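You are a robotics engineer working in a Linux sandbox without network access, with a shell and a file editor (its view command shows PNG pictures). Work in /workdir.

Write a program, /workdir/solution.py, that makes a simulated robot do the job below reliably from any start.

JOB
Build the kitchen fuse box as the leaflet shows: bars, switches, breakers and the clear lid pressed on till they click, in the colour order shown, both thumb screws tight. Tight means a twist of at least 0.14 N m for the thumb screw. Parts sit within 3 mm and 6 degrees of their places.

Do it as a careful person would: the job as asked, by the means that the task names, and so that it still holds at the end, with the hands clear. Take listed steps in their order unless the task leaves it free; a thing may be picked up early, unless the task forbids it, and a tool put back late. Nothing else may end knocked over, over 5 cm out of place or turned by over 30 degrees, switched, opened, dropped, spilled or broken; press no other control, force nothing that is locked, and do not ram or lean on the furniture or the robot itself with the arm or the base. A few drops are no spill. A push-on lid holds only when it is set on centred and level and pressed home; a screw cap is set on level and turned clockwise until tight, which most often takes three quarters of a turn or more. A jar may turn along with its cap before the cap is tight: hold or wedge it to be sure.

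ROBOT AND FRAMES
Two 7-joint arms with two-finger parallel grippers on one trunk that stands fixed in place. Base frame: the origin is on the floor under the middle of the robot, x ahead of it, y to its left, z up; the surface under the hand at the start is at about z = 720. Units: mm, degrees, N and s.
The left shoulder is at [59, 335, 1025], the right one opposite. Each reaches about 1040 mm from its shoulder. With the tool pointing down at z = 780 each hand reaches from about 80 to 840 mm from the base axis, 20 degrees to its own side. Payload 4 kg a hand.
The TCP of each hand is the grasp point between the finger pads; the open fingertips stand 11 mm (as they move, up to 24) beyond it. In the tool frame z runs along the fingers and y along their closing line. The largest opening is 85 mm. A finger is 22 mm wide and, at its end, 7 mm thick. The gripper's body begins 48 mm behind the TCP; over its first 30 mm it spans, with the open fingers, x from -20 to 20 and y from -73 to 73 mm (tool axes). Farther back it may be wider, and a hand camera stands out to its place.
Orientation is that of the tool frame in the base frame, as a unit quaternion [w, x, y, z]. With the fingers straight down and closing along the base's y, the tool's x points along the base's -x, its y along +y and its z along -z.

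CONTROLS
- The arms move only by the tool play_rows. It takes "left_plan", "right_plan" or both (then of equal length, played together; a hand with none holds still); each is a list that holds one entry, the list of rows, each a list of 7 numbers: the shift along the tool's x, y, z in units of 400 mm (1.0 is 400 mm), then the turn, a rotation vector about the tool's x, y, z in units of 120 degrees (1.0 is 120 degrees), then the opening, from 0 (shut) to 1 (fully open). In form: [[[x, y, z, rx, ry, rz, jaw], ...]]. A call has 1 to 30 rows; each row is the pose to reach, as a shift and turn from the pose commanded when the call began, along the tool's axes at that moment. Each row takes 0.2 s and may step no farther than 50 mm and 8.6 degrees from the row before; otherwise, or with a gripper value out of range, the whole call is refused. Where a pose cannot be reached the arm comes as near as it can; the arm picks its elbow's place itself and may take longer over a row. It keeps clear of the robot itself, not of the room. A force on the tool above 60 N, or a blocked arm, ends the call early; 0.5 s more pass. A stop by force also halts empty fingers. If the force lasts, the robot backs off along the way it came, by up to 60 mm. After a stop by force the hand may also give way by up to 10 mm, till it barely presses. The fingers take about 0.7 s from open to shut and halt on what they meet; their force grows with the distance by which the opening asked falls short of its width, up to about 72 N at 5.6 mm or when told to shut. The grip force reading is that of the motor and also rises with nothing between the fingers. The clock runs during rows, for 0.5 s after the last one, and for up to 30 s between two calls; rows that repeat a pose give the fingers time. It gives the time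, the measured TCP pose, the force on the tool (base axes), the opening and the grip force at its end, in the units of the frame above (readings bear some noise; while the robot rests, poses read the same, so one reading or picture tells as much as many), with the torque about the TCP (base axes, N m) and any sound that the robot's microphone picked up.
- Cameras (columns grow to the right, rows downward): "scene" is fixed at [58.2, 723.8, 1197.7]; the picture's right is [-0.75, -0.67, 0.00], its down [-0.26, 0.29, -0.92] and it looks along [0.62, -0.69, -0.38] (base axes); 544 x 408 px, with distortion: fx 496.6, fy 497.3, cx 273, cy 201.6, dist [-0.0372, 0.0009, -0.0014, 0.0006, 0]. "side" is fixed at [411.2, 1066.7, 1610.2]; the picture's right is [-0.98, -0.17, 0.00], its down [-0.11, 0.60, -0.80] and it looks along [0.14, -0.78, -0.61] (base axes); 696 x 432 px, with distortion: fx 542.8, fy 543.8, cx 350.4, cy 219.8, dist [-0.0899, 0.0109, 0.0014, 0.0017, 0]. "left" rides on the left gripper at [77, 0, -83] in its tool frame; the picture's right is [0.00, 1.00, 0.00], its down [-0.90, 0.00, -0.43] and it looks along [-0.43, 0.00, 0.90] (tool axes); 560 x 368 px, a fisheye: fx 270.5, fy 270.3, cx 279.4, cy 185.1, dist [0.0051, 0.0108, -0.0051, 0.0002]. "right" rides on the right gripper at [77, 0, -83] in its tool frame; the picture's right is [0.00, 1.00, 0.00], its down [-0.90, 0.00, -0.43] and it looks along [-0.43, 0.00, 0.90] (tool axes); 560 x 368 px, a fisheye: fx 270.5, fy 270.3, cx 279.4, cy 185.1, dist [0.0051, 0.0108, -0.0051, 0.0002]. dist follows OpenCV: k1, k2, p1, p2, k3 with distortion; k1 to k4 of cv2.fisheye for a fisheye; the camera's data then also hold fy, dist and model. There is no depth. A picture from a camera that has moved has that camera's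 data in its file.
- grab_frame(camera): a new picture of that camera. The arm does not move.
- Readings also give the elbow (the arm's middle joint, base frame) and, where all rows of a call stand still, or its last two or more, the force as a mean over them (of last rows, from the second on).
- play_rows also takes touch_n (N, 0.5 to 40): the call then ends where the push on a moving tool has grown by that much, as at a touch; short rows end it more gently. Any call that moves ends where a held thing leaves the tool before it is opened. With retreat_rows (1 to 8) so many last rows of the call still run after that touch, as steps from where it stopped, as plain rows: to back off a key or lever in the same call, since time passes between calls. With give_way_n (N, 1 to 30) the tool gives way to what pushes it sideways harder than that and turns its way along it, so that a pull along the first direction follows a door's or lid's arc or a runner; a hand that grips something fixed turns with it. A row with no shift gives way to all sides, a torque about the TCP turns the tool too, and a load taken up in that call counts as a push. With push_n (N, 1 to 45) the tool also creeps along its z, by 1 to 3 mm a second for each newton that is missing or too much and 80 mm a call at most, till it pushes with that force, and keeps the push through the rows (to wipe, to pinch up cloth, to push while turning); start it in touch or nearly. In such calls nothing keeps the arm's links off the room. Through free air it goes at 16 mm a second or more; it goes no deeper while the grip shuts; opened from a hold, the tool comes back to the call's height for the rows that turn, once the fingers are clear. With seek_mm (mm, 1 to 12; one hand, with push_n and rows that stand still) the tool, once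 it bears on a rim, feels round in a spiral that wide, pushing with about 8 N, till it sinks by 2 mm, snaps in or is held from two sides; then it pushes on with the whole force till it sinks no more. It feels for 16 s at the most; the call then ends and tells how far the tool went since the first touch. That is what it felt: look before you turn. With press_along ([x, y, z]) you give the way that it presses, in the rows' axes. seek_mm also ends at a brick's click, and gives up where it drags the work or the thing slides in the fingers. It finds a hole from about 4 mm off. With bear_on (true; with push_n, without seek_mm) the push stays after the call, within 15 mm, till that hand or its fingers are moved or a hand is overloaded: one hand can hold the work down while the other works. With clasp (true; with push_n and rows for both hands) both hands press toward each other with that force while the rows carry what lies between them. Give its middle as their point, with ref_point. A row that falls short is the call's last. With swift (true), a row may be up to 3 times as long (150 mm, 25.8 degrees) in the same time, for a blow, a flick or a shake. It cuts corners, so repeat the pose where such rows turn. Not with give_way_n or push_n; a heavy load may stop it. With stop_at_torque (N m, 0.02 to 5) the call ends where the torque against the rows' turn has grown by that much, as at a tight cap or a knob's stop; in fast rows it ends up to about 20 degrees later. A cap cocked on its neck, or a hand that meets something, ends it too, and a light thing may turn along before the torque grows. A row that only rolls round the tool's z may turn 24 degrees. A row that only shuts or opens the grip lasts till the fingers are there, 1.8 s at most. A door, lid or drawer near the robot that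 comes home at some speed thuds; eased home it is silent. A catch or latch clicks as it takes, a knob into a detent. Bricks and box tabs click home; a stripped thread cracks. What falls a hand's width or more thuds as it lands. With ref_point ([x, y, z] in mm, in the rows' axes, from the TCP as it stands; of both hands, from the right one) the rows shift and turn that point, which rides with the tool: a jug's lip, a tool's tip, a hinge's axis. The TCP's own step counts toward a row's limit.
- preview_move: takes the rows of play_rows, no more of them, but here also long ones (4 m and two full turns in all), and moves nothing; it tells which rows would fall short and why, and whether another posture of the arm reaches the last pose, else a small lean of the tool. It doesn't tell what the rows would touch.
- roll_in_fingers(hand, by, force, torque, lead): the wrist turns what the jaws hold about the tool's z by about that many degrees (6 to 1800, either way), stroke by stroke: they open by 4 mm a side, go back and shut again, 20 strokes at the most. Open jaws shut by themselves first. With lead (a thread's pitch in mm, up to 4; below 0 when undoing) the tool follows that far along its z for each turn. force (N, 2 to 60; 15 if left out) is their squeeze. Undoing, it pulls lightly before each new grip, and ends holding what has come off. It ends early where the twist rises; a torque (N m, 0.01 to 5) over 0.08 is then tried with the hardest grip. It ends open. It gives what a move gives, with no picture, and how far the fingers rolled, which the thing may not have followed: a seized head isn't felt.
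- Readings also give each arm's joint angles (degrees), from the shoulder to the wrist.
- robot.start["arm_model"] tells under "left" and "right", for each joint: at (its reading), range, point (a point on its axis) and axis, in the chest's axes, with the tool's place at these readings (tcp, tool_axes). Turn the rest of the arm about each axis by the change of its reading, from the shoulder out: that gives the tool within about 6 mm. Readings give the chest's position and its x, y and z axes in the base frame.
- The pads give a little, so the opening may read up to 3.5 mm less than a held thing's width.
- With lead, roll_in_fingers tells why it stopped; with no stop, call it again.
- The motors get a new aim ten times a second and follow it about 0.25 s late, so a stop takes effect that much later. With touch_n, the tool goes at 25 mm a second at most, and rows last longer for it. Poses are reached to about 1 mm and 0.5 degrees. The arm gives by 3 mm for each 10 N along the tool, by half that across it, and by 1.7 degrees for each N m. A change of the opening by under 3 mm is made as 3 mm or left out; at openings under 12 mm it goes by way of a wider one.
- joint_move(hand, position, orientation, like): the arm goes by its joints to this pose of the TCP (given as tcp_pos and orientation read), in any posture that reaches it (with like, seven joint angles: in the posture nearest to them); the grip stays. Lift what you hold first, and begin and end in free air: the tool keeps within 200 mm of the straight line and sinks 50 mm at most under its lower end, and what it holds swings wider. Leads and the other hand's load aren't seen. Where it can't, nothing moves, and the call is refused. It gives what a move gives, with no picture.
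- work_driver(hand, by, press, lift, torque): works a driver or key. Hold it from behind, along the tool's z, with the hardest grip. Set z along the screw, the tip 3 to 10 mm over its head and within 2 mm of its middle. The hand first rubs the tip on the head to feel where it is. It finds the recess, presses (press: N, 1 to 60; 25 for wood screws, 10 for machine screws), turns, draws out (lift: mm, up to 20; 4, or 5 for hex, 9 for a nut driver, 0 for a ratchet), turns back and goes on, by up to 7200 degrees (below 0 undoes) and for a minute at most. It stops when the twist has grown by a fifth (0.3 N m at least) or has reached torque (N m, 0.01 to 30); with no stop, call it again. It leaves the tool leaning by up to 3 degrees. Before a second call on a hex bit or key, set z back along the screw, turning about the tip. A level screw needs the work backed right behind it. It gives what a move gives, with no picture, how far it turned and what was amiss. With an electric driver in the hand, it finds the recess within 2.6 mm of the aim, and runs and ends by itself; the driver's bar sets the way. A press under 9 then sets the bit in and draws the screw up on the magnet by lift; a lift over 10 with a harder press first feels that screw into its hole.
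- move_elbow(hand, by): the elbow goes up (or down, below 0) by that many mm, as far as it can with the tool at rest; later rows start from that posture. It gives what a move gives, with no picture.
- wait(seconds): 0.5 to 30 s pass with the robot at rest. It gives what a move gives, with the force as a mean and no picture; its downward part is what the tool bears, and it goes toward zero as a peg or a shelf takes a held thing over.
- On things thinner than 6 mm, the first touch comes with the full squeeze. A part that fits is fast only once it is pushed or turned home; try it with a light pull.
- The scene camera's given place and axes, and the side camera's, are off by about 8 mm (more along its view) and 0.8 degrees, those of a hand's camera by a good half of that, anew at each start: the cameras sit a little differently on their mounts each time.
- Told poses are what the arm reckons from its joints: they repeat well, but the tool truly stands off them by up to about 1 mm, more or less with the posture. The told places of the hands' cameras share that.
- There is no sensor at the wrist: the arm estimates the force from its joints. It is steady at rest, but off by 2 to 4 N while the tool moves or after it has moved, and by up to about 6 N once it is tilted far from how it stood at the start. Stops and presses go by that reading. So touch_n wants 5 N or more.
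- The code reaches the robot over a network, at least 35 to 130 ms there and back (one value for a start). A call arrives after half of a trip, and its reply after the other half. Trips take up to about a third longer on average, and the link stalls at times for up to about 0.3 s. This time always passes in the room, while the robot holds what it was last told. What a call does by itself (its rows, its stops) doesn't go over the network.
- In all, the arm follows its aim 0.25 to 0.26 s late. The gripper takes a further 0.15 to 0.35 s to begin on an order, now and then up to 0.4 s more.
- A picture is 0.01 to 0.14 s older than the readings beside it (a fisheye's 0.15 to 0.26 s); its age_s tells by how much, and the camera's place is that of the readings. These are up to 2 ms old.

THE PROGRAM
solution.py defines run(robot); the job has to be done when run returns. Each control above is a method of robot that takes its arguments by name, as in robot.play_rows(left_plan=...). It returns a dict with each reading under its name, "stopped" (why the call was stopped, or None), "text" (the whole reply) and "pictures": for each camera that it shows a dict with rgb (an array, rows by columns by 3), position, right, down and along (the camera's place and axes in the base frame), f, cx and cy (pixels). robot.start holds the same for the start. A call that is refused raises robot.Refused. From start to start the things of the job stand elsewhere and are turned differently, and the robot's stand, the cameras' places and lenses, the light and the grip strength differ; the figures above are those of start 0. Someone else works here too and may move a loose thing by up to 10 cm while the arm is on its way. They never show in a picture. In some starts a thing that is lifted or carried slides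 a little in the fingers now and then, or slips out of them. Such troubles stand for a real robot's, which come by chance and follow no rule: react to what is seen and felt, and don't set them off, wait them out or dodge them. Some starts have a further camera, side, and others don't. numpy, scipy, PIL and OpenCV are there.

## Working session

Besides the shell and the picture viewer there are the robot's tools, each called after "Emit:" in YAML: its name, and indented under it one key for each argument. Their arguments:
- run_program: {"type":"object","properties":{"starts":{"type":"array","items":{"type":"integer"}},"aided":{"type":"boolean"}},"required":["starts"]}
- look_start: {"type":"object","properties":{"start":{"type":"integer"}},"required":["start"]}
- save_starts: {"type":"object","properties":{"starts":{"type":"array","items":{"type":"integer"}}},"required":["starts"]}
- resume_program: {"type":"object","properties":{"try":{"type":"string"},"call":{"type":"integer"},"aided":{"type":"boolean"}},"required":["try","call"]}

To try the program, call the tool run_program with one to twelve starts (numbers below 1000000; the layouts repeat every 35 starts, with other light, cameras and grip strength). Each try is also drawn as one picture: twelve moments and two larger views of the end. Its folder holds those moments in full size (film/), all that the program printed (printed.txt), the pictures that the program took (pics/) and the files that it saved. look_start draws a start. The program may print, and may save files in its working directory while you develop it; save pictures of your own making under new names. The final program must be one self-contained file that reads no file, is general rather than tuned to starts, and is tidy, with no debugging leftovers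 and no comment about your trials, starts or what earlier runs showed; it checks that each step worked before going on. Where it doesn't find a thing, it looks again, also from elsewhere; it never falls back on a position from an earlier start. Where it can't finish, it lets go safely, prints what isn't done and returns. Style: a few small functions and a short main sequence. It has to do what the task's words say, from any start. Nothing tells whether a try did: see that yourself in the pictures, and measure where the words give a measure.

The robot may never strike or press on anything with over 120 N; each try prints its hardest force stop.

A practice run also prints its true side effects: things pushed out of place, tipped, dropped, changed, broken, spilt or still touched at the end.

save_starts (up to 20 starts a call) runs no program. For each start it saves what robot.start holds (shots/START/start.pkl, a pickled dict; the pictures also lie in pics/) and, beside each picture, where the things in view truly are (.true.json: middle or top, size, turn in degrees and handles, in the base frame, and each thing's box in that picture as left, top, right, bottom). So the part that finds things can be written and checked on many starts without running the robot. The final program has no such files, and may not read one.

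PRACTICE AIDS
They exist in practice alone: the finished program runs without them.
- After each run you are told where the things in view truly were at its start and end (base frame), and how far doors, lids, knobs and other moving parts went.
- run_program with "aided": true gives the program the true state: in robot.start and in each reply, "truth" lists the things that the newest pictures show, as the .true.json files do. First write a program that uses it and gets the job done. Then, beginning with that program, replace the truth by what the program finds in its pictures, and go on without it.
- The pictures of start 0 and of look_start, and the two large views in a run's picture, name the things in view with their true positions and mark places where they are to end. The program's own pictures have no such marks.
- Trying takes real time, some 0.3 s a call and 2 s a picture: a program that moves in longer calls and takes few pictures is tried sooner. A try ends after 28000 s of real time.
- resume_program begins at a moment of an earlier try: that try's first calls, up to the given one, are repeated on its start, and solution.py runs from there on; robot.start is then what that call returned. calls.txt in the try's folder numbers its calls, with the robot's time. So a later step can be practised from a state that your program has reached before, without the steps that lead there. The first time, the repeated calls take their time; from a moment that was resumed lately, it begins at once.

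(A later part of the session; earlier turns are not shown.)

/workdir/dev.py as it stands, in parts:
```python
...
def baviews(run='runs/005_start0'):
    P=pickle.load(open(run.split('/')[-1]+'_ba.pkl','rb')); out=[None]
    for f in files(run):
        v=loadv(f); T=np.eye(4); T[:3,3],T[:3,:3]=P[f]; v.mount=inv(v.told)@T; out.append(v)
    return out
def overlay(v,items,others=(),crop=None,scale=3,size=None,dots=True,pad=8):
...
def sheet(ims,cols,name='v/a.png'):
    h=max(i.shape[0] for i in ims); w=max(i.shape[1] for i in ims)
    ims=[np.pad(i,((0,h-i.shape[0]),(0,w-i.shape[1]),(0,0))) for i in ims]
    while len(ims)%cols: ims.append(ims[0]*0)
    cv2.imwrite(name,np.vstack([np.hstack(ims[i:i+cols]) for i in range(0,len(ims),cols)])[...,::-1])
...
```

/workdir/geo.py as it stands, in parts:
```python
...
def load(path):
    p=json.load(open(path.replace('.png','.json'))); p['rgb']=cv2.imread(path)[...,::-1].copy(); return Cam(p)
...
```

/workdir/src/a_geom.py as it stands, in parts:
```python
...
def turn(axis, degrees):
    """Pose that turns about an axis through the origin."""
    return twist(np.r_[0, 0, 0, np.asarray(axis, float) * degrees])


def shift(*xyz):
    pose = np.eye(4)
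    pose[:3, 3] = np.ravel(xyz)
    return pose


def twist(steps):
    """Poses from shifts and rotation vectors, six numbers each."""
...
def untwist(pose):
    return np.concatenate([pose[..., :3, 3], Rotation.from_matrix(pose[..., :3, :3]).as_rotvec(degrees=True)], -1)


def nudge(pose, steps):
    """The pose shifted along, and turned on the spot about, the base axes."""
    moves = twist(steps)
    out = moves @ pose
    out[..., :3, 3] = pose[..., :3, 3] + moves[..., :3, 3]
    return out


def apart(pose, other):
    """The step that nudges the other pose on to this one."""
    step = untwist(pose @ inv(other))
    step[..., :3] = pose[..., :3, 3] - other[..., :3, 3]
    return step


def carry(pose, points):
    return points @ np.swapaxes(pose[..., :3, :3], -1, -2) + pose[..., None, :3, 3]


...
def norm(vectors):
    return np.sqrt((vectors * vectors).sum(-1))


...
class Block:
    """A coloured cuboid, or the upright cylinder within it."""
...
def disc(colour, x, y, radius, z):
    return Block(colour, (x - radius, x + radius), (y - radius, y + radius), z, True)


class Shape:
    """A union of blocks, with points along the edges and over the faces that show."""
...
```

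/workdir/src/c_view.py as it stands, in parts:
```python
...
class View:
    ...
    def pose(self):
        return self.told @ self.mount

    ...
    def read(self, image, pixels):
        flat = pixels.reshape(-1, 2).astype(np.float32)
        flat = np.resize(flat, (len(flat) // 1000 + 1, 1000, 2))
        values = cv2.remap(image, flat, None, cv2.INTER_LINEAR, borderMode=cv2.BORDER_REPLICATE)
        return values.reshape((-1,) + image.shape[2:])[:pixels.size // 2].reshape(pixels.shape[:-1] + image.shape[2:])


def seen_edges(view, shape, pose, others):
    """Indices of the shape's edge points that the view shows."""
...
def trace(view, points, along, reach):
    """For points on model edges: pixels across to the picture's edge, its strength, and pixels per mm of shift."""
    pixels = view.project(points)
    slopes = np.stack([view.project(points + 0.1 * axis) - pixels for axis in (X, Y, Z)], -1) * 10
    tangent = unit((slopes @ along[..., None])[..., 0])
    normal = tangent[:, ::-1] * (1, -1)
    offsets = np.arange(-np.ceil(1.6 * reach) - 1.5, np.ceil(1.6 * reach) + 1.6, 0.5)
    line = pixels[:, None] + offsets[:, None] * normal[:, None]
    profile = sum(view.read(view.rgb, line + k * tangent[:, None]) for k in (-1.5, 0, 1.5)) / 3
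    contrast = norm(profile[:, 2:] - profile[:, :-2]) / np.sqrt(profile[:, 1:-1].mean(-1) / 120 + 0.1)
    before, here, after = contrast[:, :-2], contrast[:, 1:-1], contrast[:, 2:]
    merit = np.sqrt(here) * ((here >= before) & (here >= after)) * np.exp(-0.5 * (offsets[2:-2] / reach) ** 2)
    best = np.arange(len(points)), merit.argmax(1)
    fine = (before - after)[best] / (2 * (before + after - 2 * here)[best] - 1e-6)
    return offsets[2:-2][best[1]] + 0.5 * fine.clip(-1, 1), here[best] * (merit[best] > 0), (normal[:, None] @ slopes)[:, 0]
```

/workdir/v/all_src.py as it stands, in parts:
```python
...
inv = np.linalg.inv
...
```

View /workdir/v/a.png

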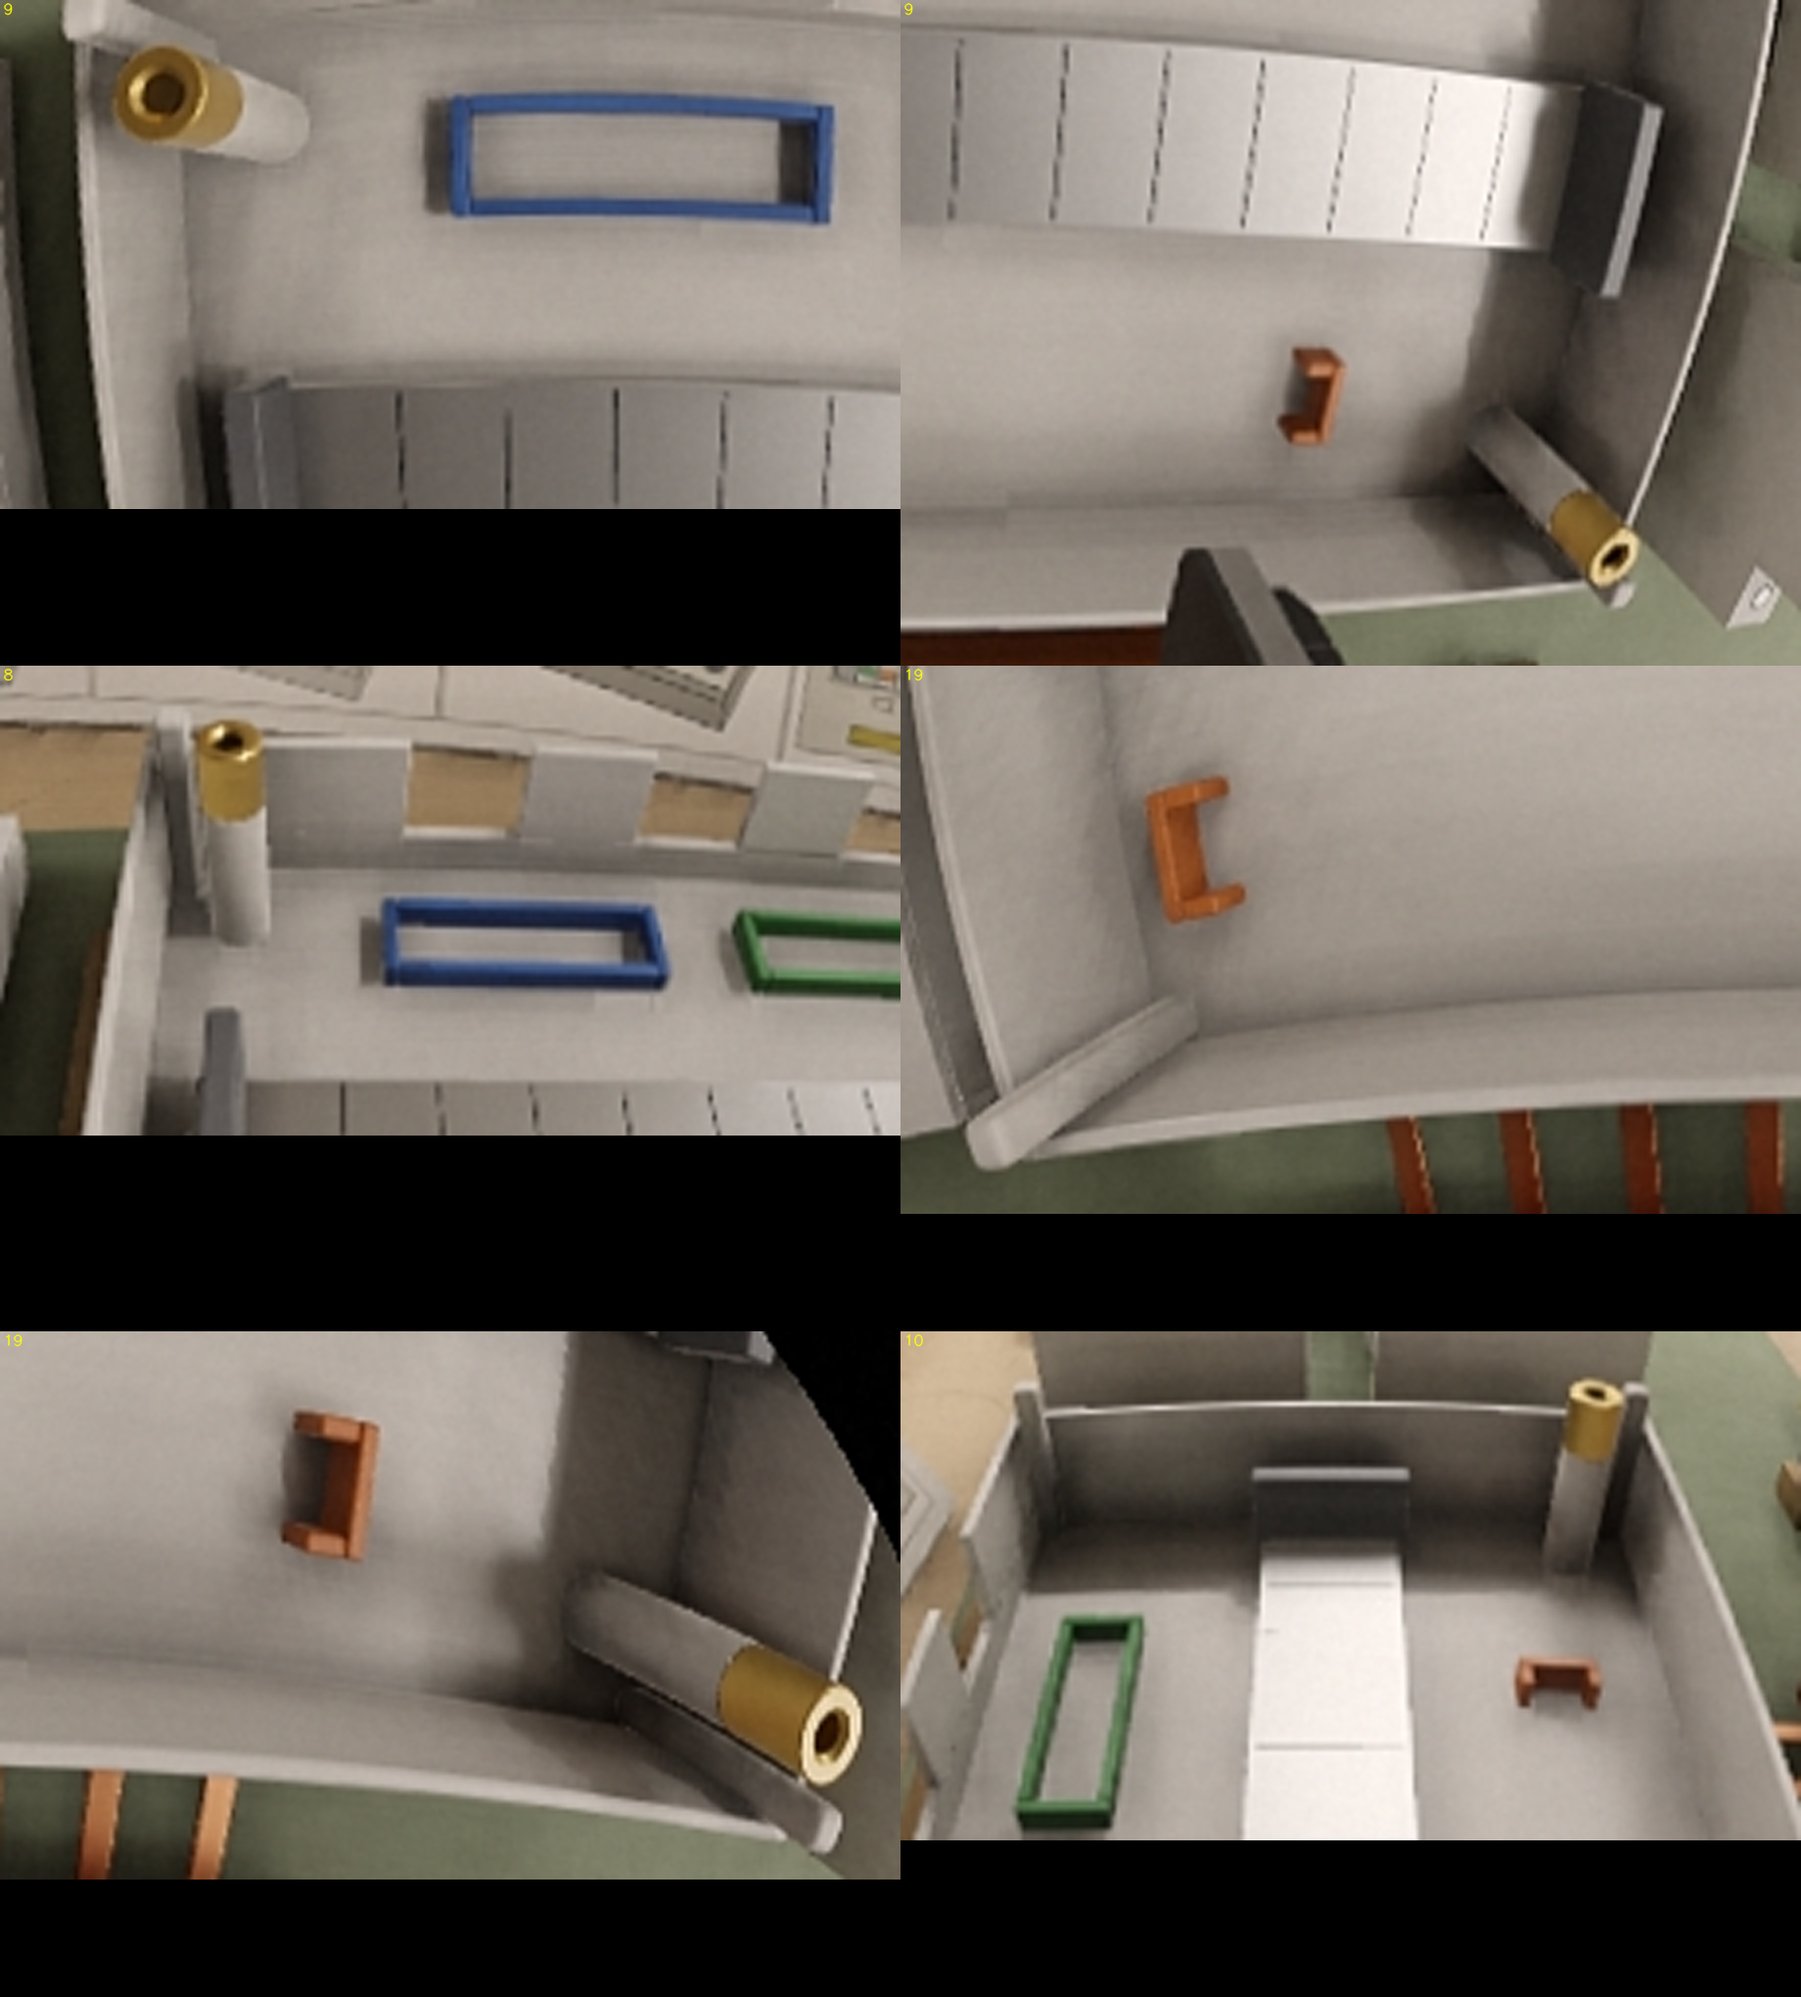

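```bash
cd /workdir && cat > dimfit.py <<'EOF'
exec(open('/workdir/dev.py').read())
def fingers(w=85.2):
    t=11+np.sqrt(57.5**2-(w/2-5.7)**2)-44
    return Shape([Block('dark',x,(s*(w/2+y0),s*(w/2+y1)),(t+z0,t+z1)) for s in(1,-1) for x,y0,y1,z0,z1 in[(25,-1,10,-38,1),(30,-1,18,-45,-15),(42,-28,32,-100,-38)]])
FING=fingers()
def dimfit(make,p,poses,views,step=3,free=(),posefree=(1,1,0,0,0,1),reaches=(3,2,2,1.2,1.2,.8,.8),others=(),vprior=(.5,.1),fixed=(),quiet=False):
    """make(p)->list of block lists; poses list"""
    p=dict(p); names=[k for k in p if k not in fixed]; n=len(names); poses=[T.copy() for T in poses]; m=len(poses)
    base=[v.mount.copy() for v in views]
    for reach in reaches:
        shapes=[Shape(b,step) for b in make(p)]; D=[]
        for k in names:
            q=dict(p); q[k]+=.01; bl=make(q); d=[]
            for s,b in zip(shapes,bl):
                mid=np.array([x.mid for x in b]); half=np.array([x.half for x in b]); i=s.edge_block
                d.append((mid[i]+(s.edge-s.mids[i])/s.halves[i]*half[i]-s.edge)/.01)
            D.append(d)
        N=n+6*m+6*len(views); A=[];B=[];W=[]
        for j,v in enumerate(views):
            for i,(s,T) in enumerate(zip(shapes,poses)):
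                keep=seen_edges(v,s,T,[(FING,v.tool),*others]+[(shapes[k],poses[k]) for k in range(m) if k!=i])
                if len(keep)<3: continue
                P=carry(T,s.edge[keep]); off,st,g=trace(v,P,s.edge_along[keep]@T[:3,:3].T,reach)
                J=np.zeros((len(keep),N))
                for k in range(n): J[:,k]=((D[k][i][keep]@T[:3,:3].T)*g).sum(1)
                J[:,n+6*i:n+6*i+6]=np.c_[g,np.radians(np.cross(P-T[:3,3],g))]*posefree
                R=v.pose[:3,:3]; J[:,n+6*m+6*j:n+6*m+6*j+6]=-np.c_[g@R,np.radians(np.cross(P-v.pose[:3,3],g))@R]
                A.append(J);B.append(off);W.append(st**2/(st**2+15**2))
        A,B,W=np.vstack(A),np.concatenate(B),np.concatenate(W)
        pr=np.r_[np.full(n,1/4.),np.full(6*m,1/10.),np.tile(np.repeat(1/np.array(vprior),3),len(views))]
        x0=np.r_[np.zeros(n+6*m),np.concatenate([untwist(inv(b)@v.mount) for b,v in zip(base,views)])]
        x=np.zeros(N)
        for _ in range(6):
            w=W/(1+((B-A@x)/(reach*.5))**2)/1.0
            H=A.T@(A*w[:,None])+np.diag(pr**2); x=np.linalg.solve(H,A.T@(w*B)-pr**2*x0)
        for k,d in zip(names,x): p[k]+=d
        poses=[nudge(T,x[n+6*i:n+6*i+6]) for i,T in enumerate(poses)]
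        for j,v in enumerate(views): v.mount=v.mount@twist(x[n+6*m+6*j:n+6*m+6*j+6])
    sd=np.sqrt(np.diag(np.linalg.inv(H)))
    if not quiet:
        print(', '.join(f'{k}={p[k]:.2f}'+(f'({s:.1f})' if s>.25 else '') for k,s in zip(names,sd)),'| med',np.median(np.abs(B-A@x)).round(2))
        for T in poses: print(untwist(T))
    return p,poses,[Shape(b,step) for b in make(p)]
def boxblocks(p):
    g=type('P',(),p); B=Block; bl=[B('white',2*g.X,2*g.Y,(0,g.floor))]
    bl+=[B('white',2*g.X,(s*g.Y,s*(g.Y-g.wall)),(0,g.H)) for s in(1,-1)]+[B('white',(-g.X,-g.X+g.wall),2*g.Y,(0,g.H))]
    back=(g.X-g.wall,g.X); ys=[-g.Y,-g.sp-g.sw,-g.sp+g.sw,-g.sw,g.sw,g.sp-g.sw,g.sp+g.sw,g.Y]
    bl+=[B('white',back,(ys[i],ys[i+1]),(0,g.H)) for i in(0,2,4,6)]+[B('white',back,2*g.Y,(0,g.sz))]
    bl+=[B('white',(s*g.px0,s*g.px1),(t*g.py0,t*g.py1),(0,g.pz)) for s in(1,-1) for t in(1,-1)]
    bl+=[B('steel',(g.rx-g.rw,g.rx+g.rw),2*g.e0,(g.floor,g.rz))]+[B('dark',(g.rx-g.rw+1,g.rx+g.rw-1),(k*g.pitch-.2,k*g.pitch+.2),(g.rz,g.rz+.1)) for k in []]
    bl+=[B('grey',(g.rx-g.ew,g.rx+g.ew),(s*g.e0,s*g.e1),(g.floor,g.ez)) for s in(1,-1)]
    for c,y in(('blue',g.fy),('green',-g.fy)):
        bl+=[B(c,(g.fx+s*g.fi,g.fx+s*g.fo),(y-g.flo,y+g.flo),(g.floor,g.fz)) for s in(1,-1)]+[B(c,(g.fx-g.fo,g.fx+g.fo),(y+s*g.fli,y+s*g.flo),(g.floor,g.fz)) for s in(1,-1)]
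    for s in(1,-1):
        bl+=[B('orange',(g.bx-g.bo,g.bx+g.bo),(g.by+s*g.bli,g.by+s*g.blo),(g.floor,g.bz))]+[B('orange',(g.bx+t*g.bi,g.bx+t*g.bo),(g.by+s*g.ble,g.by+s*g.blo),(g.floor,g.bz)) for t in(1,-1)]
        bl+=[disc('white',s*g.qx,s*g.qy,g.qr,(0,g.q0)),disc('brass',s*g.qx,s*g.qy,g.qr,(g.q0,g.q1))]
    return [bl]
BOXP=dict(X=85,Y=125,H=40,wall=2.5,floor=3,sp=55,sw=13,sz=14,px0=76.5,px1=82.5,py0=116.5,py1=122.5,pz=48,rx=0,rw=17.5,rz=10.5,ew=22.5,e0=99.5,e1=103.5,ez=33,fx=55,fy=42,fi=7.5,fo=10.5,fli=28.5,flo=31.5,fz=9,bx=-54,by=27,bi=6.5,bo=9,bli=81,blo=84,ble=75,bz=11,qx=64,qy=105,qr=6,q0=41,q1=55)
EOF
cat > t1.py <<'EOF'
exec(open('/workdir/dimfit.py').read())
V=baviews(); vs=[V[i] for i in (2,3,4,5,6,7,8,9,10,16,17,18,19,20,22,24,32,33)]
t=time.time()
p,T,S=dimfit(boxblocks,BOXP,[shift(710,10,732)],vs,posefree=(1,1,1,1,1,1),vprior=(1.5,.3),fixed=('X','Y','H'),reaches=(4,3,2,2,1.2,1.2,.8,.8))
print(time.time()-t)
for v,w in zip(vs,[baviews()[i] for i in (2,3,4,5,6,7,8,9,10,16,17,18,19,20,22,24,32,33)]): print(untwist(inv(w.mount)@v.mount))
pickle.dump({v.name:v.mount for v in vs},open('v/m5.pkl','wb'))
sheet([overlay(V[i],[(S[0],T[0])],[(FING,V[i].tool)],size=(950,700)) for i in (9,8,10,19)],2)
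EOF
python3 t1.py
```

```text
wall=0.02, floor=4.10, sp=55.19, sw=13.05, sz=14.51, px0=74.86, px1=81.27, py0=115.73, py1=121.10, pz=51.22, rx=-0.08, rw=17.41, rz=10.49, ew=19.84, e0=102.35, e1=102.38, ez=29.70, fx=56.00, fy=42.08, fi=7.53, fo=10.23, fli=28.58, flo=31.16, fz=9.70, bx=-53.04, by=27.68, bi=6.51, bo=9.30, bli=80.60, blo=83.34, ble=74.80, bz=11.82, qx=64.10, qy=105.28, qr=6.64, q0=40.61, q1=55.65 | med 0.33
[708.46  10.39 731.55  -0.08   0.18  -0.03]
6.904632568359375
[-0.1  -0.3  -0.14 -0.39 -0.01  0.08]
[ 0.29  0.31 -0.31 -0.25 -0.1   0.04]
[ 0.61  0.01  0.17 -0.32 -0.17  0.02]
[-0.78 -0.36 -0.37 -0.32  0.09  0.11]
[ 0.54 -0.09 -0.12 -0.34 -0.15 -0.04]
[-0.07 -0.32 -0.56 -0.42 -0.03  0.06]
[-0.21 -0.34 -0.25 -0.33  0.02 -0.  ]
[ 0.33 -0.89  0.79 -0.6  -0.04  0.04]
[-0.06 -0.49  0.23 -0.06  0.33 -0.06]
[-0.82  4.61  2.    1.25  0.09 -0.05]
[-0.54  2.94  0.84  0.52  0.11 -0.06]
[-0.46 -0.47 -0.94 -0.38  0.04 -0.02]
[-0.83  0.45 -0.44 -0.2   0.04  0.11]
[-1.13  3.38  1.02  0.62  0.21  0.02]
[-1.17  3.33  0.02  0.5   0.18  0.02]
[ 3.29 -2.31 -0.87  0.32 -0.51 -0.17]
[ 0.61 -3.92 -3.13 -0.16 -0.08 -0.12]
[ 2.2  -2.92 -2.93  0.01 -0.01  0.03]
```

View /workdir/v/a.png

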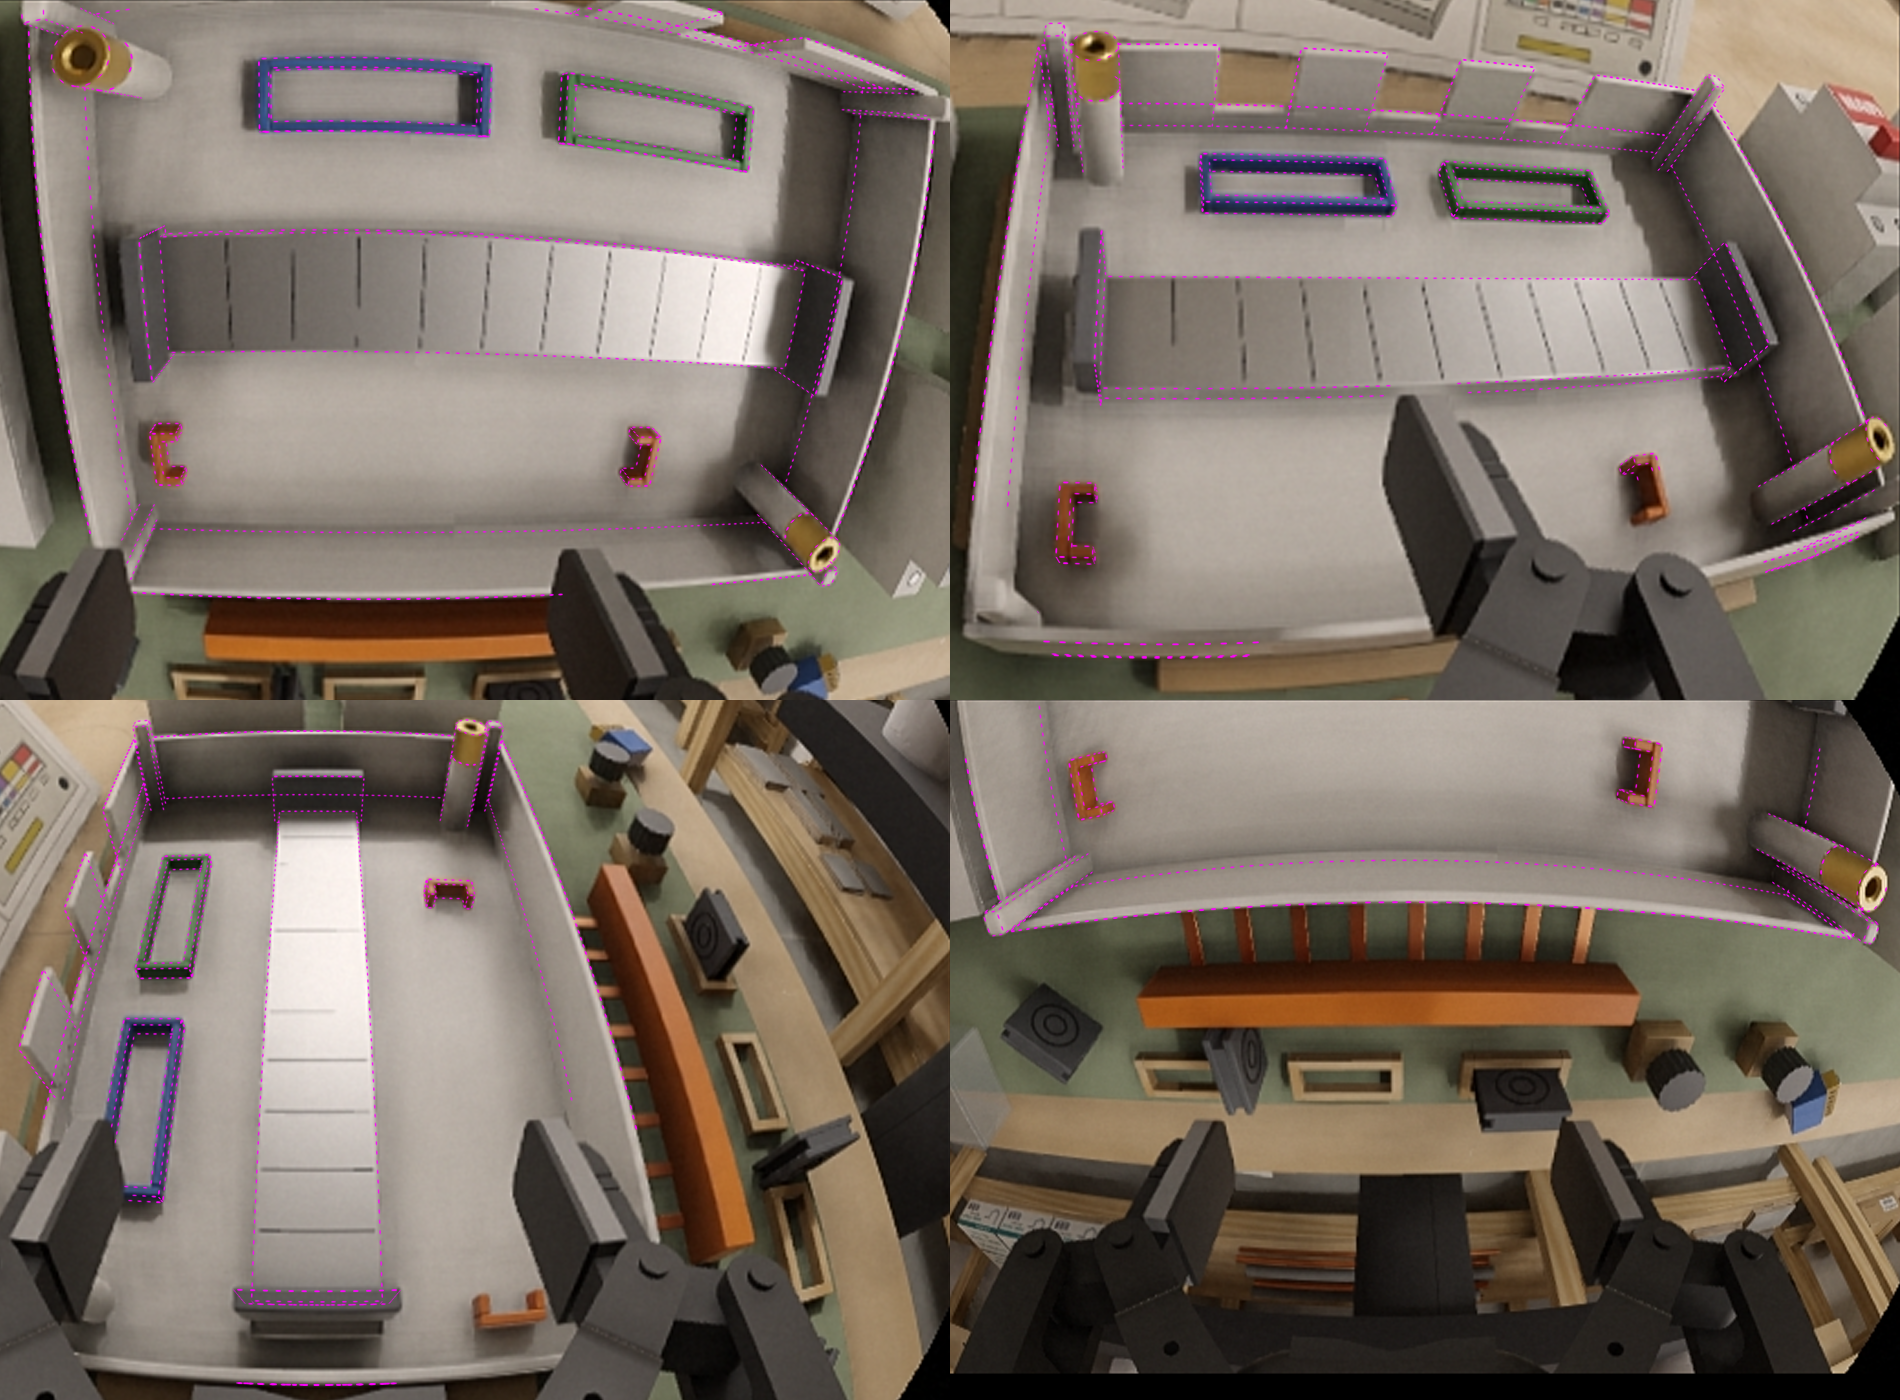

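```bash
cd /workdir && python3 - <<'EOF'
s=open('src/c_view.py').read()
s=s.replace("""    best = np.arange(len(points)), merit.argmax(1)
""","""    if reach < 1.5:
        across, lengthwise = (d @ pixels.T - (d * pixels).sum(1)[:, None] for d in (normal, tangent))
        rival = (np.abs(lengthwise) < 4) & (np.abs(tangent @ tangent.T) > 0.9) & (np.abs(across) > 0.7)
        for side in (1, -1):
            merit *= side * offsets[2:-2] <= np.where(rival & (side * across > 0), side * across / 2, 99).min(1)[:, None]
    best = np.arange(len(points)), merit.argmax(1)
""")
open('src/c_view.py','w').write(s)
EOF
cat > exp_common.py <<'EOF'

import pickle, time
class Logged:
    def __init__(s, robot):
        s.robot=robot; s.start=robot.start; s.Refused=robot.Refused; s.log=[]; s.n=0
    def __getattr__(s, name):
        f=getattr(s.robot,name)
        def call(**kw):
            s.n+=1; r=f(**kw)
            s.log.append((s.n,name,kw,{k:v for k,v in r.items() if k!='pictures'},{c:{k:v for k,v in p.items() if k!='rgb'} for c,p in r.get('pictures',{}).items()}))
            return r
        return call
    def save(s): pickle.dump(s.log,open('log.pkl','wb'))
def extra(r): return ' | '.join(l for l in r['text'].split('\n') if not l.startswith(('t:','left_','right_','chest','left joints allow','right joints allow')) and l.strip())
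UP=turn(X,180)
def ori(yaw=0,tilt=0,tdir=0): return turn(Z,tdir)@turn(Y,-tilt)@turn(Z,yaw-tdir)@UP
def at(p,R): return shift(p)@R
def lookat(p,d,R): return at(np.array(p)-R[:3,:3]@(np.array([-.4315,0,.9021])*d+[77,0,-83]),R)
class A:
    def __init__(s,robot,side): s.robot=robot; s.side=side; s.read(robot.start); s.jaw=min(1,s.width/85)
    def read(s,r):
        s.r=r; q=r[s.side+'_orientation']; s.pose=shift(r[s.side+'_tcp_pos']); s.pose[:3,:3]=Rotation.from_quat([*q[1:],q[0]]).as_matrix()
        s.width=r[s.side+'_grip_width']; s.force=np.array(r[s.side+'_force']); return r
    def go(s,*goals,jaw=None,step=45,still=0,say=None,**kw):
        if jaw is not None: s.jaw=jaw
        rows=[]; last=s.pose
        for g in goals:
            d=apart(g,last); n=max(1,int(np.ceil(max(norm(d[:3])/step,norm(d[3:])/8))))
            rows+=[nudge(last,d*i/n) for i in range(1,n+1)]; last=g
        rows+=[last]*still
        for i in range(0,len(rows),30):
            plan=[[*map(float,untwist(inv(s.pose)@T)/[400,400,400,120,120,120]),float(s.jaw)] for T in rows[i:i+30]]
            r=s.read(s.robot.play_rows(**{s.side+'_plan':[plan]},**kw))
            if r['stopped']: break
        if say or r['stopped'] or extra(r): print(say or '', 't',r['t'],s.pose[:3,3].round(1),'err',apart(s.pose,last).round(1),'F',s.force,'M',r[s.side+'_ft_torque'],'w',s.width,r[s.side+'_grasp_force'],r['stopped'],extra(r))
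        return r
    def up(s,d,**kw): return s.go(shift(d if np.ndim(d) else (0,0,d))@s.pose,**kw)
    def snap(s): return s.read(s.robot.grab_frame(camera=s.side))
def flip(robot,L,R):
    pl={}
    for a in(L,R):
        j=a.r[a.side+'_joint angles'][6]; s=-np.sign(j)*(1 if a.side=='left' else -1)
        pl[a.side+'_plan']=[[[0,0,0,0,0,float(s*22.5*min(i,8)/120),1] for i in range(1,10)]]
    r=robot.play_rows(**pl); L.read(r); R.read(r)
def run(robot):
    robot=Logged(robot)
    try: experiment(robot)
    finally: robot.save()
def thing(r,name): return [t for t in r['truth'] if t['name']==name]
EOF
cat > e1.py <<'EOF'
def experiment(robot):
    L,R=A(robot,'left'),A(robot,'right'); y0=10; flip(robot,L,R)
    B=np.array([710,y0,740.])
    R.go(at((480,-330,1040),ori()))
    for p,d,o in [((0,0,0),230,ori(0,25)),((30,50,0),150,ori(0,25)),((0,60,0),170,ori(-60,10,-60)),((-30,0,0),170,ori(0,5)),((0,0,0),190,ori(-90,35,-45)),((20,0,0),190,ori(0,50,-10)),((-120,0,0),160,ori(0,20)),((-140,-60,0),140,ori(60,20,0)),((-140,-40,0),140,ori(-40,50,-40)),((-140,280,0),190,ori(0,25)),((-140,280,0),190,ori(0,60)),((0,280,0),210,ori(0,25)),((0,280,0),200,ori(-70,45,-70)),((-20,280,0),190,ori(0,60))]:
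        T=lookat(B+p,d,o); T[2,3]=max(T[2,3],835)
        L.go(T,still=3); a=L.pose.copy(); L.snap(); print(apart(L.pose,a).round(2),apart(L.pose,T).round(2))
    L.go(at((500,330,1000),ori()))
    for p,d,o in [((0,-20,0),230,ori(0,25)),((0,-50,0),170,ori(60,25,60)),((-20,-80,0),170,ori(90,35,45)),((20,-220,40),150,ori(0,25)),((0,-370,40),130,ori(90,65,80)),((-194,-203,0),130,ori(0,30)),((-194,-203,0),130,ori(-80,30,-80))]:
        T=lookat(B+p,d,o); T[2,3]=max(T[2,3],845)
        R.go(T,still=3); a=R.pose.copy(); R.snap(); print(apart(R.pose,a).round(2),apart(R.pose,T).round(2))
    o=ori(90)
    R.go(at((755,-175,860),o),jaw=.75,still=2); R.snap()
    R.go(at((755,-175,805),o),step=15,still=1,say='down'); R.snap()
    R.go(R.pose,jaw=0,say='shut'); R.go(still=2); R.snap()
    R.up(70,step=15,still=2,say='up'); R.snap()
    y=y0-83.7
    R.go(at((710,y,875),o),still=2,say='over'); R.snap()
    R.go(at((710,y,830),o),step=15,still=2,say='hover'); R.snap()
    R.go(at((710,y,795),o),step=3,touch_n=6,say='touch'); R.go(still=2,say='rest'); R.snap()
    for i in range(8):
        R.up(-1.5,still=2,say='push')
        if R.force[2]>38: break
    R.snap()
    R.up(14,step=3,still=2,say='pull')
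    R.go(R.pose,jaw=.75,say='open'); R.up(60,still=2,say='clear'); r=R.snap(); print(thing(r,'main switch'))
EOF
cat src/a_geom.py exp_common.py e1.py > solution.py
```

```text
(no output)
```

Emit:
run_program:
  starts: [0]
  aided: true

```text
start 0: the program crashed; ended at 7 s after 4 calls; force stops 0; side effects: none; picture: runs/010_start0/film.png
truly, at the start (base frame, mm): cable grommet middle [535.0, 81.0, 746.0], turned 8.0 degrees; cable grommet middle [570.0, 158.0, 746.0], turned -134.0 degrees; cable grommet middle [540.0, -18.0, 746.0], turned -90.0 degrees; busbar middle [592.0, 30.0, 743.0], turned -90.0 degrees; fuse box cover middle [707.0, 293.0, 749.0], turned -90.0 degrees; blue neutral bar middle [516.0, -193.0, 737.0], turned 44.0 degrees; green earth bar middle [827.0, -308.0, 727.0], turned 100.0 degrees; main switch middle [755.0, -175.0, 770.0], turned -90.0 degrees; earth leakage switch middle [653.0, -300.0, 770.0], turned -90.0 degrees; purple breaker middle [755.0, -365.0, 770.0], turned -90.0 degrees; blue breaker middle [653.0, -165.0, 770.0], turned -90.0 degrees; black breaker middle [755.0, -275.0, 770.0], turned -90.0 degrees; black breaker middle [653.0, -235.0, 770.0], turned -90.0 degrees; orange breaker middle [653.0, -365.0, 770.0], turned -90.0 degrees; green breaker middle [755.0, -230.0, 770.0], turned -90.0 degrees; blank module middle [755.0, -320.0, 765.0], turned -90.0 degrees
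truly, at the end (base frame, mm): cable grommet middle [535.0, 81.0, 746.0], turned 8.0 degrees; cable grommet middle [570.0, 158.0, 746.0], turned -134.0 degrees; cable grommet middle [540.0, -18.0, 746.0], turned -90.0 degrees; busbar middle [592.0, 30.0, 743.0], turned -90.0 degrees; fuse box cover middle [707.0, 293.0, 749.0], turned -90.0 degrees; blue neutral bar middle [516.0, -193.0, 737.0], turned 44.0 degrees; green earth bar middle [827.0, -308.0, 727.0], turned 100.0 degrees; main switch middle [755.0, -175.0, 770.0], turned -90.0 degrees; earth leakage switch middle [653.0, -300.0, 770.0], turned -90.0 degrees; purple breaker middle [755.0, -365.0, 770.0], turned -90.0 degrees; blue breaker middle [653.0, -165.0, 770.0], turned -90.0 degrees; black breaker middle [755.0, -275.0, 770.0], turned -90.0 degrees; black breaker middle [653.0, -235.0, 770.0], turned -90.0 degrees; orange breaker middle [653.0, -365.0, 770.0], turned -90.0 degrees; green breaker middle [755.0, -230.0, 770.0], turned -90.0 degrees; blank module middle [755.0, -320.0, 765.0], turned -90.0 degrees
Traceback (most recent call last):
  File "solution.py", line 204, in run
    try: experiment(robot)
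         ~~~~~~~~~~^^^^^^^
  File "solution.py", line 213, in experiment
    L.go(T,still=3); a=L.pose.copy(); L.snap(); print(apart(L.pose,a).round(2),apart(L.pose,T).round(2))
                                      ~~~~~~^^
  File "solution.py", line 195, in snap
    def snap(s): return s.read(s.robot.grab_frame(camera=s.side))
                        ~~~~~~^^^^^^^^^^^^^^^^^^^^^^^^^^^^^^^^^^^
  File "solution.py", line 179, in read
    s.r=r; q=r[s.side+'_orientation']; s.pose=shift(r[s.side+'_tcp_pos']); s.pose[:3,:3]=Rotation.from_quat([*q[1:],q[0]]).as_matrix()
             ~^^^^^^^^^^^^^^^^^^^^^^^
KeyError: 'left_orientation'
```

```bash
cd /workdir && python3 -c "
import pickle
for l in pickle.load(open('runs/010_start0/log.pkl','rb'))[-2:]: print({k:v for k,v in l[3].items() if k!='truth'},l[4])
" && sed -i "s/def snap(s): return s.read(s.robot.grab_frame(camera=s.side))/def snap(s): return s.robot.grab_frame(camera=s.side)/" exp_common.py && sed -i "s/L.snap(); print/L.snap(); L.read(robot.wait(seconds=.5)); print/; s/R.snap(); print(apart/R.snap(); R.read(robot.wait(seconds=.5)); print(apart/" e1.py && cat src/a_geom.py exp_common.py e1.py > solution.py
```

```text
{'stopped': None, 'text': "t: 7.0\nleft_tcp_pos: [675.2, 9.5, 860.8]\nleft_orientation: [-0.001, 0.977, -0.001, 0.215]\nleft_force: [-0.8, -0.4, 0.0]\nleft_mean force: [-0.21, -0.72, -0.2]\nleft_ft_torque: [0.07, -0.01, -0.19]\nleft_grip_width: 85.2\nleft_grasp_force: 0.0\nleft_joint angles: [62.8, 62.4, 66.8, 74.8, -57.7, 52.9, 3.0]\nleft_elbow: [240.0, -0.2, 1215.0]\nright_tcp_pos: [479.8, -330.3, 1040.5]\nright_orientation: [0.0, 1.0, 0.001, 0.001]\nright_force: [-0.4, -1.3, 0.4]\nright_mean force: [-0.39, -1.22, 0.27]\nright_ft_torque: [0.28, -0.12, 0.07]\nright_grip_width: 85.2\nright_grasp_force: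 0.1\nright_joint angles: [50.2, 32.6, 83.1, 90.5, -32.4, 85.8, 34.3]\nright_elbow: [217.0, -158.9, 1376.0]\nleft joints allow a turn about the tool's z of: [240.0, -180.0]\nchest position: [0.0, 0.0, 1024.9]\nchest axes: [[1.0, 0.0, 0.0], [0.0, 1.0, 0.0], [0.0, 0.0, 1.0]]", 't': 7.0, 'left_tcp_pos': [675.2, 9.5, 860.8], 'left_orientation': [-0.001, 0.977, -0.001, 0.215], 'left_force': [-0.8, -0.4, 0.0], 'left_mean force': [-0.21, -0.72, -0.2], 'left_ft_torque': [0.07, -0.01, -0.19], 'left_grip_width': 85.2, 'left_grasp_force': 0.0, 'left_joint angles': [62.8, 62.4, 66.8, 74.8, -57.7, 52.9, 3.0], 'left_elbow': [240.0, -0.2, 1215.0], 'right_tcp_pos': [479.8, -330.3, 1040.5], 'right_orientation': [0.0, 1.0, 0.001, 0.001], 'right_force': [-0.4, -1.3, 0.4], 'right_mean force': [-0.39, -1.22, 0.27], 'right_ft_torque': [0.28, -0.12, 0.07], 'right_grip_width': 85.2, 'right_grasp_force': 0.1, 'right_joint angles': [50.2, 32.6, 83.1, 90.5, -32.4, 85.8, 34.3], 'right_elbow': [217.0, -158.9, 1376.0], "left joints allow a turn about the tool's z of": [240.0, -180.0], 'chest position': [0.0, 0.0, 1024.9], 'chest axes': [[1.0, 0.0, 0.0], [0.0, 1.0, 0.0], [0.0, 0.0, 1.0]]} {}
{'stopped': None, 'text': 'taken', 'taken': ''} {'left': {'position': array([711.2,   9.8, 967.5]), 'right': array([-1.2e-03, -1.0e+00, -8.0e-04]), 'down': array([-0.9999,  0.0012,  0.0115]), 'along': array([-1.150e-02,  8.000e-04, -9.999e-01]), 'f': 270.5, 'cx': 279.4, 'cy': 185.1, 'fy': 270.3, 'dist': array([ 0.0051,  0.0108, -0.0051,  0.0002]), 'model': 'fisheye', 'age_s': 0.17}}
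```

Emit:
run_program:
  starts: [0]
  aided: true

```text
start 0: the program crashed; ended at 103 s after 81 calls; force stops 0; side effects: none; picture: runs/011_start0/film.png
truly, at the start (base frame, mm): cable grommet middle [535.0, 81.0, 746.0], turned 8.0 degrees; cable grommet middle [570.0, 158.0, 746.0], turned -134.0 degrees; cable grommet middle [540.0, -18.0, 746.0], turned -90.0 degrees; busbar middle [592.0, 30.0, 743.0], turned -90.0 degrees; fuse box cover middle [707.0, 293.0, 749.0], turned -90.0 degrees; blue neutral bar middle [516.0, -193.0, 737.0], turned 44.0 degrees; green earth bar middle [827.0, -308.0, 727.0], turned 100.0 degrees; main switch middle [755.0, -175.0, 770.0], turned -90.0 degrees; earth leakage switch middle [653.0, -300.0, 770.0], turned -90.0 degrees; purple breaker middle [755.0, -365.0, 770.0], turned -90.0 degrees; blue breaker middle [653.0, -165.0, 770.0], turned -90.0 degrees; black breaker middle [755.0, -275.0, 770.0], turned -90.0 degrees; black breaker middle [653.0, -235.0, 770.0], turned -90.0 degrees; orange breaker middle [653.0, -365.0, 770.0], turned -90.0 degrees; green breaker middle [755.0, -230.0, 770.0], turned -90.0 degrees; blank module middle [755.0, -320.0, 765.0], turned -90.0 degrees
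truly, at the end (base frame, mm): cable grommet middle [535.0, 81.0, 746.0], turned 8.0 degrees; cable grommet middle [570.0, 158.0, 746.0], turned -134.0 degrees; cable grommet middle [540.0, -18.0, 746.0], turned -90.0 degrees; busbar middle [592.0, 30.0, 743.0], turned -90.0 degrees; fuse box cover middle [707.0, 293.0, 749.0], turned -90.0 degrees; blue neutral bar middle [516.0, -193.0, 737.0], turned 44.0 degrees; green earth bar middle [827.0, -308.0, 727.0], turned 100.0 degrees; main switch middle [755.0, -175.0, 770.0], turned -90.0 degrees; earth leakage switch middle [653.0, -300.0, 770.0], turned -90.0 degrees; purple breaker middle [755.0, -365.0, 770.0], turned -90.0 degrees; blue breaker middle [653.0, -165.0, 770.0], turned -90.0 degrees; black breaker middle [755.0, -275.0, 770.0], turned -90.0 degrees; black breaker middle [653.0, -235.0, 770.0], turned -90.0 degrees; orange breaker middle [653.0, -365.0, 770.0], turned -90.0 degrees; green breaker middle [755.0, -230.0, 770.0], turned -90.0 degrees; blank module middle [755.0, -320.0, 765.0], turned -90.0 degrees
  0.7] M [0.22, -0.09, 0.24] w 64.3 0.0 None right hand out of reach, approached as far as the arm can: row 17 (row 17: joint 7 at its end (1 is at the shoulder); short by 4.0 mm and 3.0 degrees)
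down t 96.5 [ 695.3 -171.2  855.4] err [-59.7   3.8  50.4   1.2 -10.8 -40.3] F [-0.5 -1.4  0.8] M [0.2, -0.1, 0.24] w 64.3 0.1 None right hand out of reach, approached as far as the arm can: row 1 (row 1: joint 7 at its end (1 is at the shoulder); short by 13.0 mm and 7.0 degrees)
shut t 98.1 [ 694.8 -171.8  855.7] err [-0.5 -0.6  0.3 -0.  -0.   0. ] F [ 0.  -1.8  0.5] M [0.26, 0.04, 0.19] w 0.0 53.9 None 
up t 99.9 [ 694.7 -171.9  862.2] err [ -0.1  -0.1 -63.4   0.   -0.   -0.5] F [-0.4 -0.9 -0.6] M [0.05, -0.07, 0.07] w 0.0 53.7 None right hand out of reach, approached as far as the arm can: row 1 (row 1: joint 7 at its end (1 is at the shoulder); short by 7.0 mm and 0.0 degrees)
over t 100.7 [ 694.4 -171.9  862.3] err [-15.6 -98.2 -12.7   1.2 -10.8 -40.6] F [-0.2 -1.1 -0.4] M [0.13, -0.04, 0.07] w 0.0 53.5 None right hand out of reach, approached as far as the arm can: row 1 (row 1: joint 7 at its end (1 is at the shoulder); short by 17.0 mm and 7.0 degrees)
hover t 101.5 [ 694.4 -171.9  862.3] err [-15.6 -98.2  32.3   1.2 -10.8 -40.6] F [-0.1 -1.  -0.5] M [0.12, -0.02, 0.07] w 0.0 53.2 None right hand out of reach, approached as far as the arm can: row 1 (row 1: joint 7 at its end (1 is at the shoulder); short by 15.0 mm and 6.0 degrees)
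Traceback (most recent call last):
  File "solution.py", line 204, in run
    try: experiment(robot)
         ~~~~~~~~~~^^^^^^^
  File "solution.py", line 226, in experiment
    R.go(at((710,y,795),o),step=3,touch_n=6,say='touch'); R.go(still=2,say='rest'); R.snap()
    ~~~~^^^^^^^^^^^^^^^^^^^^^^^^^^^^^^^^^^^^^^^^^^^^^^^^
  File "solution.py", line 190, in go
    r=s.read(s.robot.play_rows(**{s.side+'_plan':[plan]},**kw))
             ~~~~~~~~~~~~~~~~~^^^^^^^^^^^^^^^^^^^^^^^^^^^^^^^^
  File "solution.py", line 166, in call
    s.n+=1; r=f(**kw)
              ~^^^^^^
Refused: row 1 steps farther than a row can; nothing moved
```

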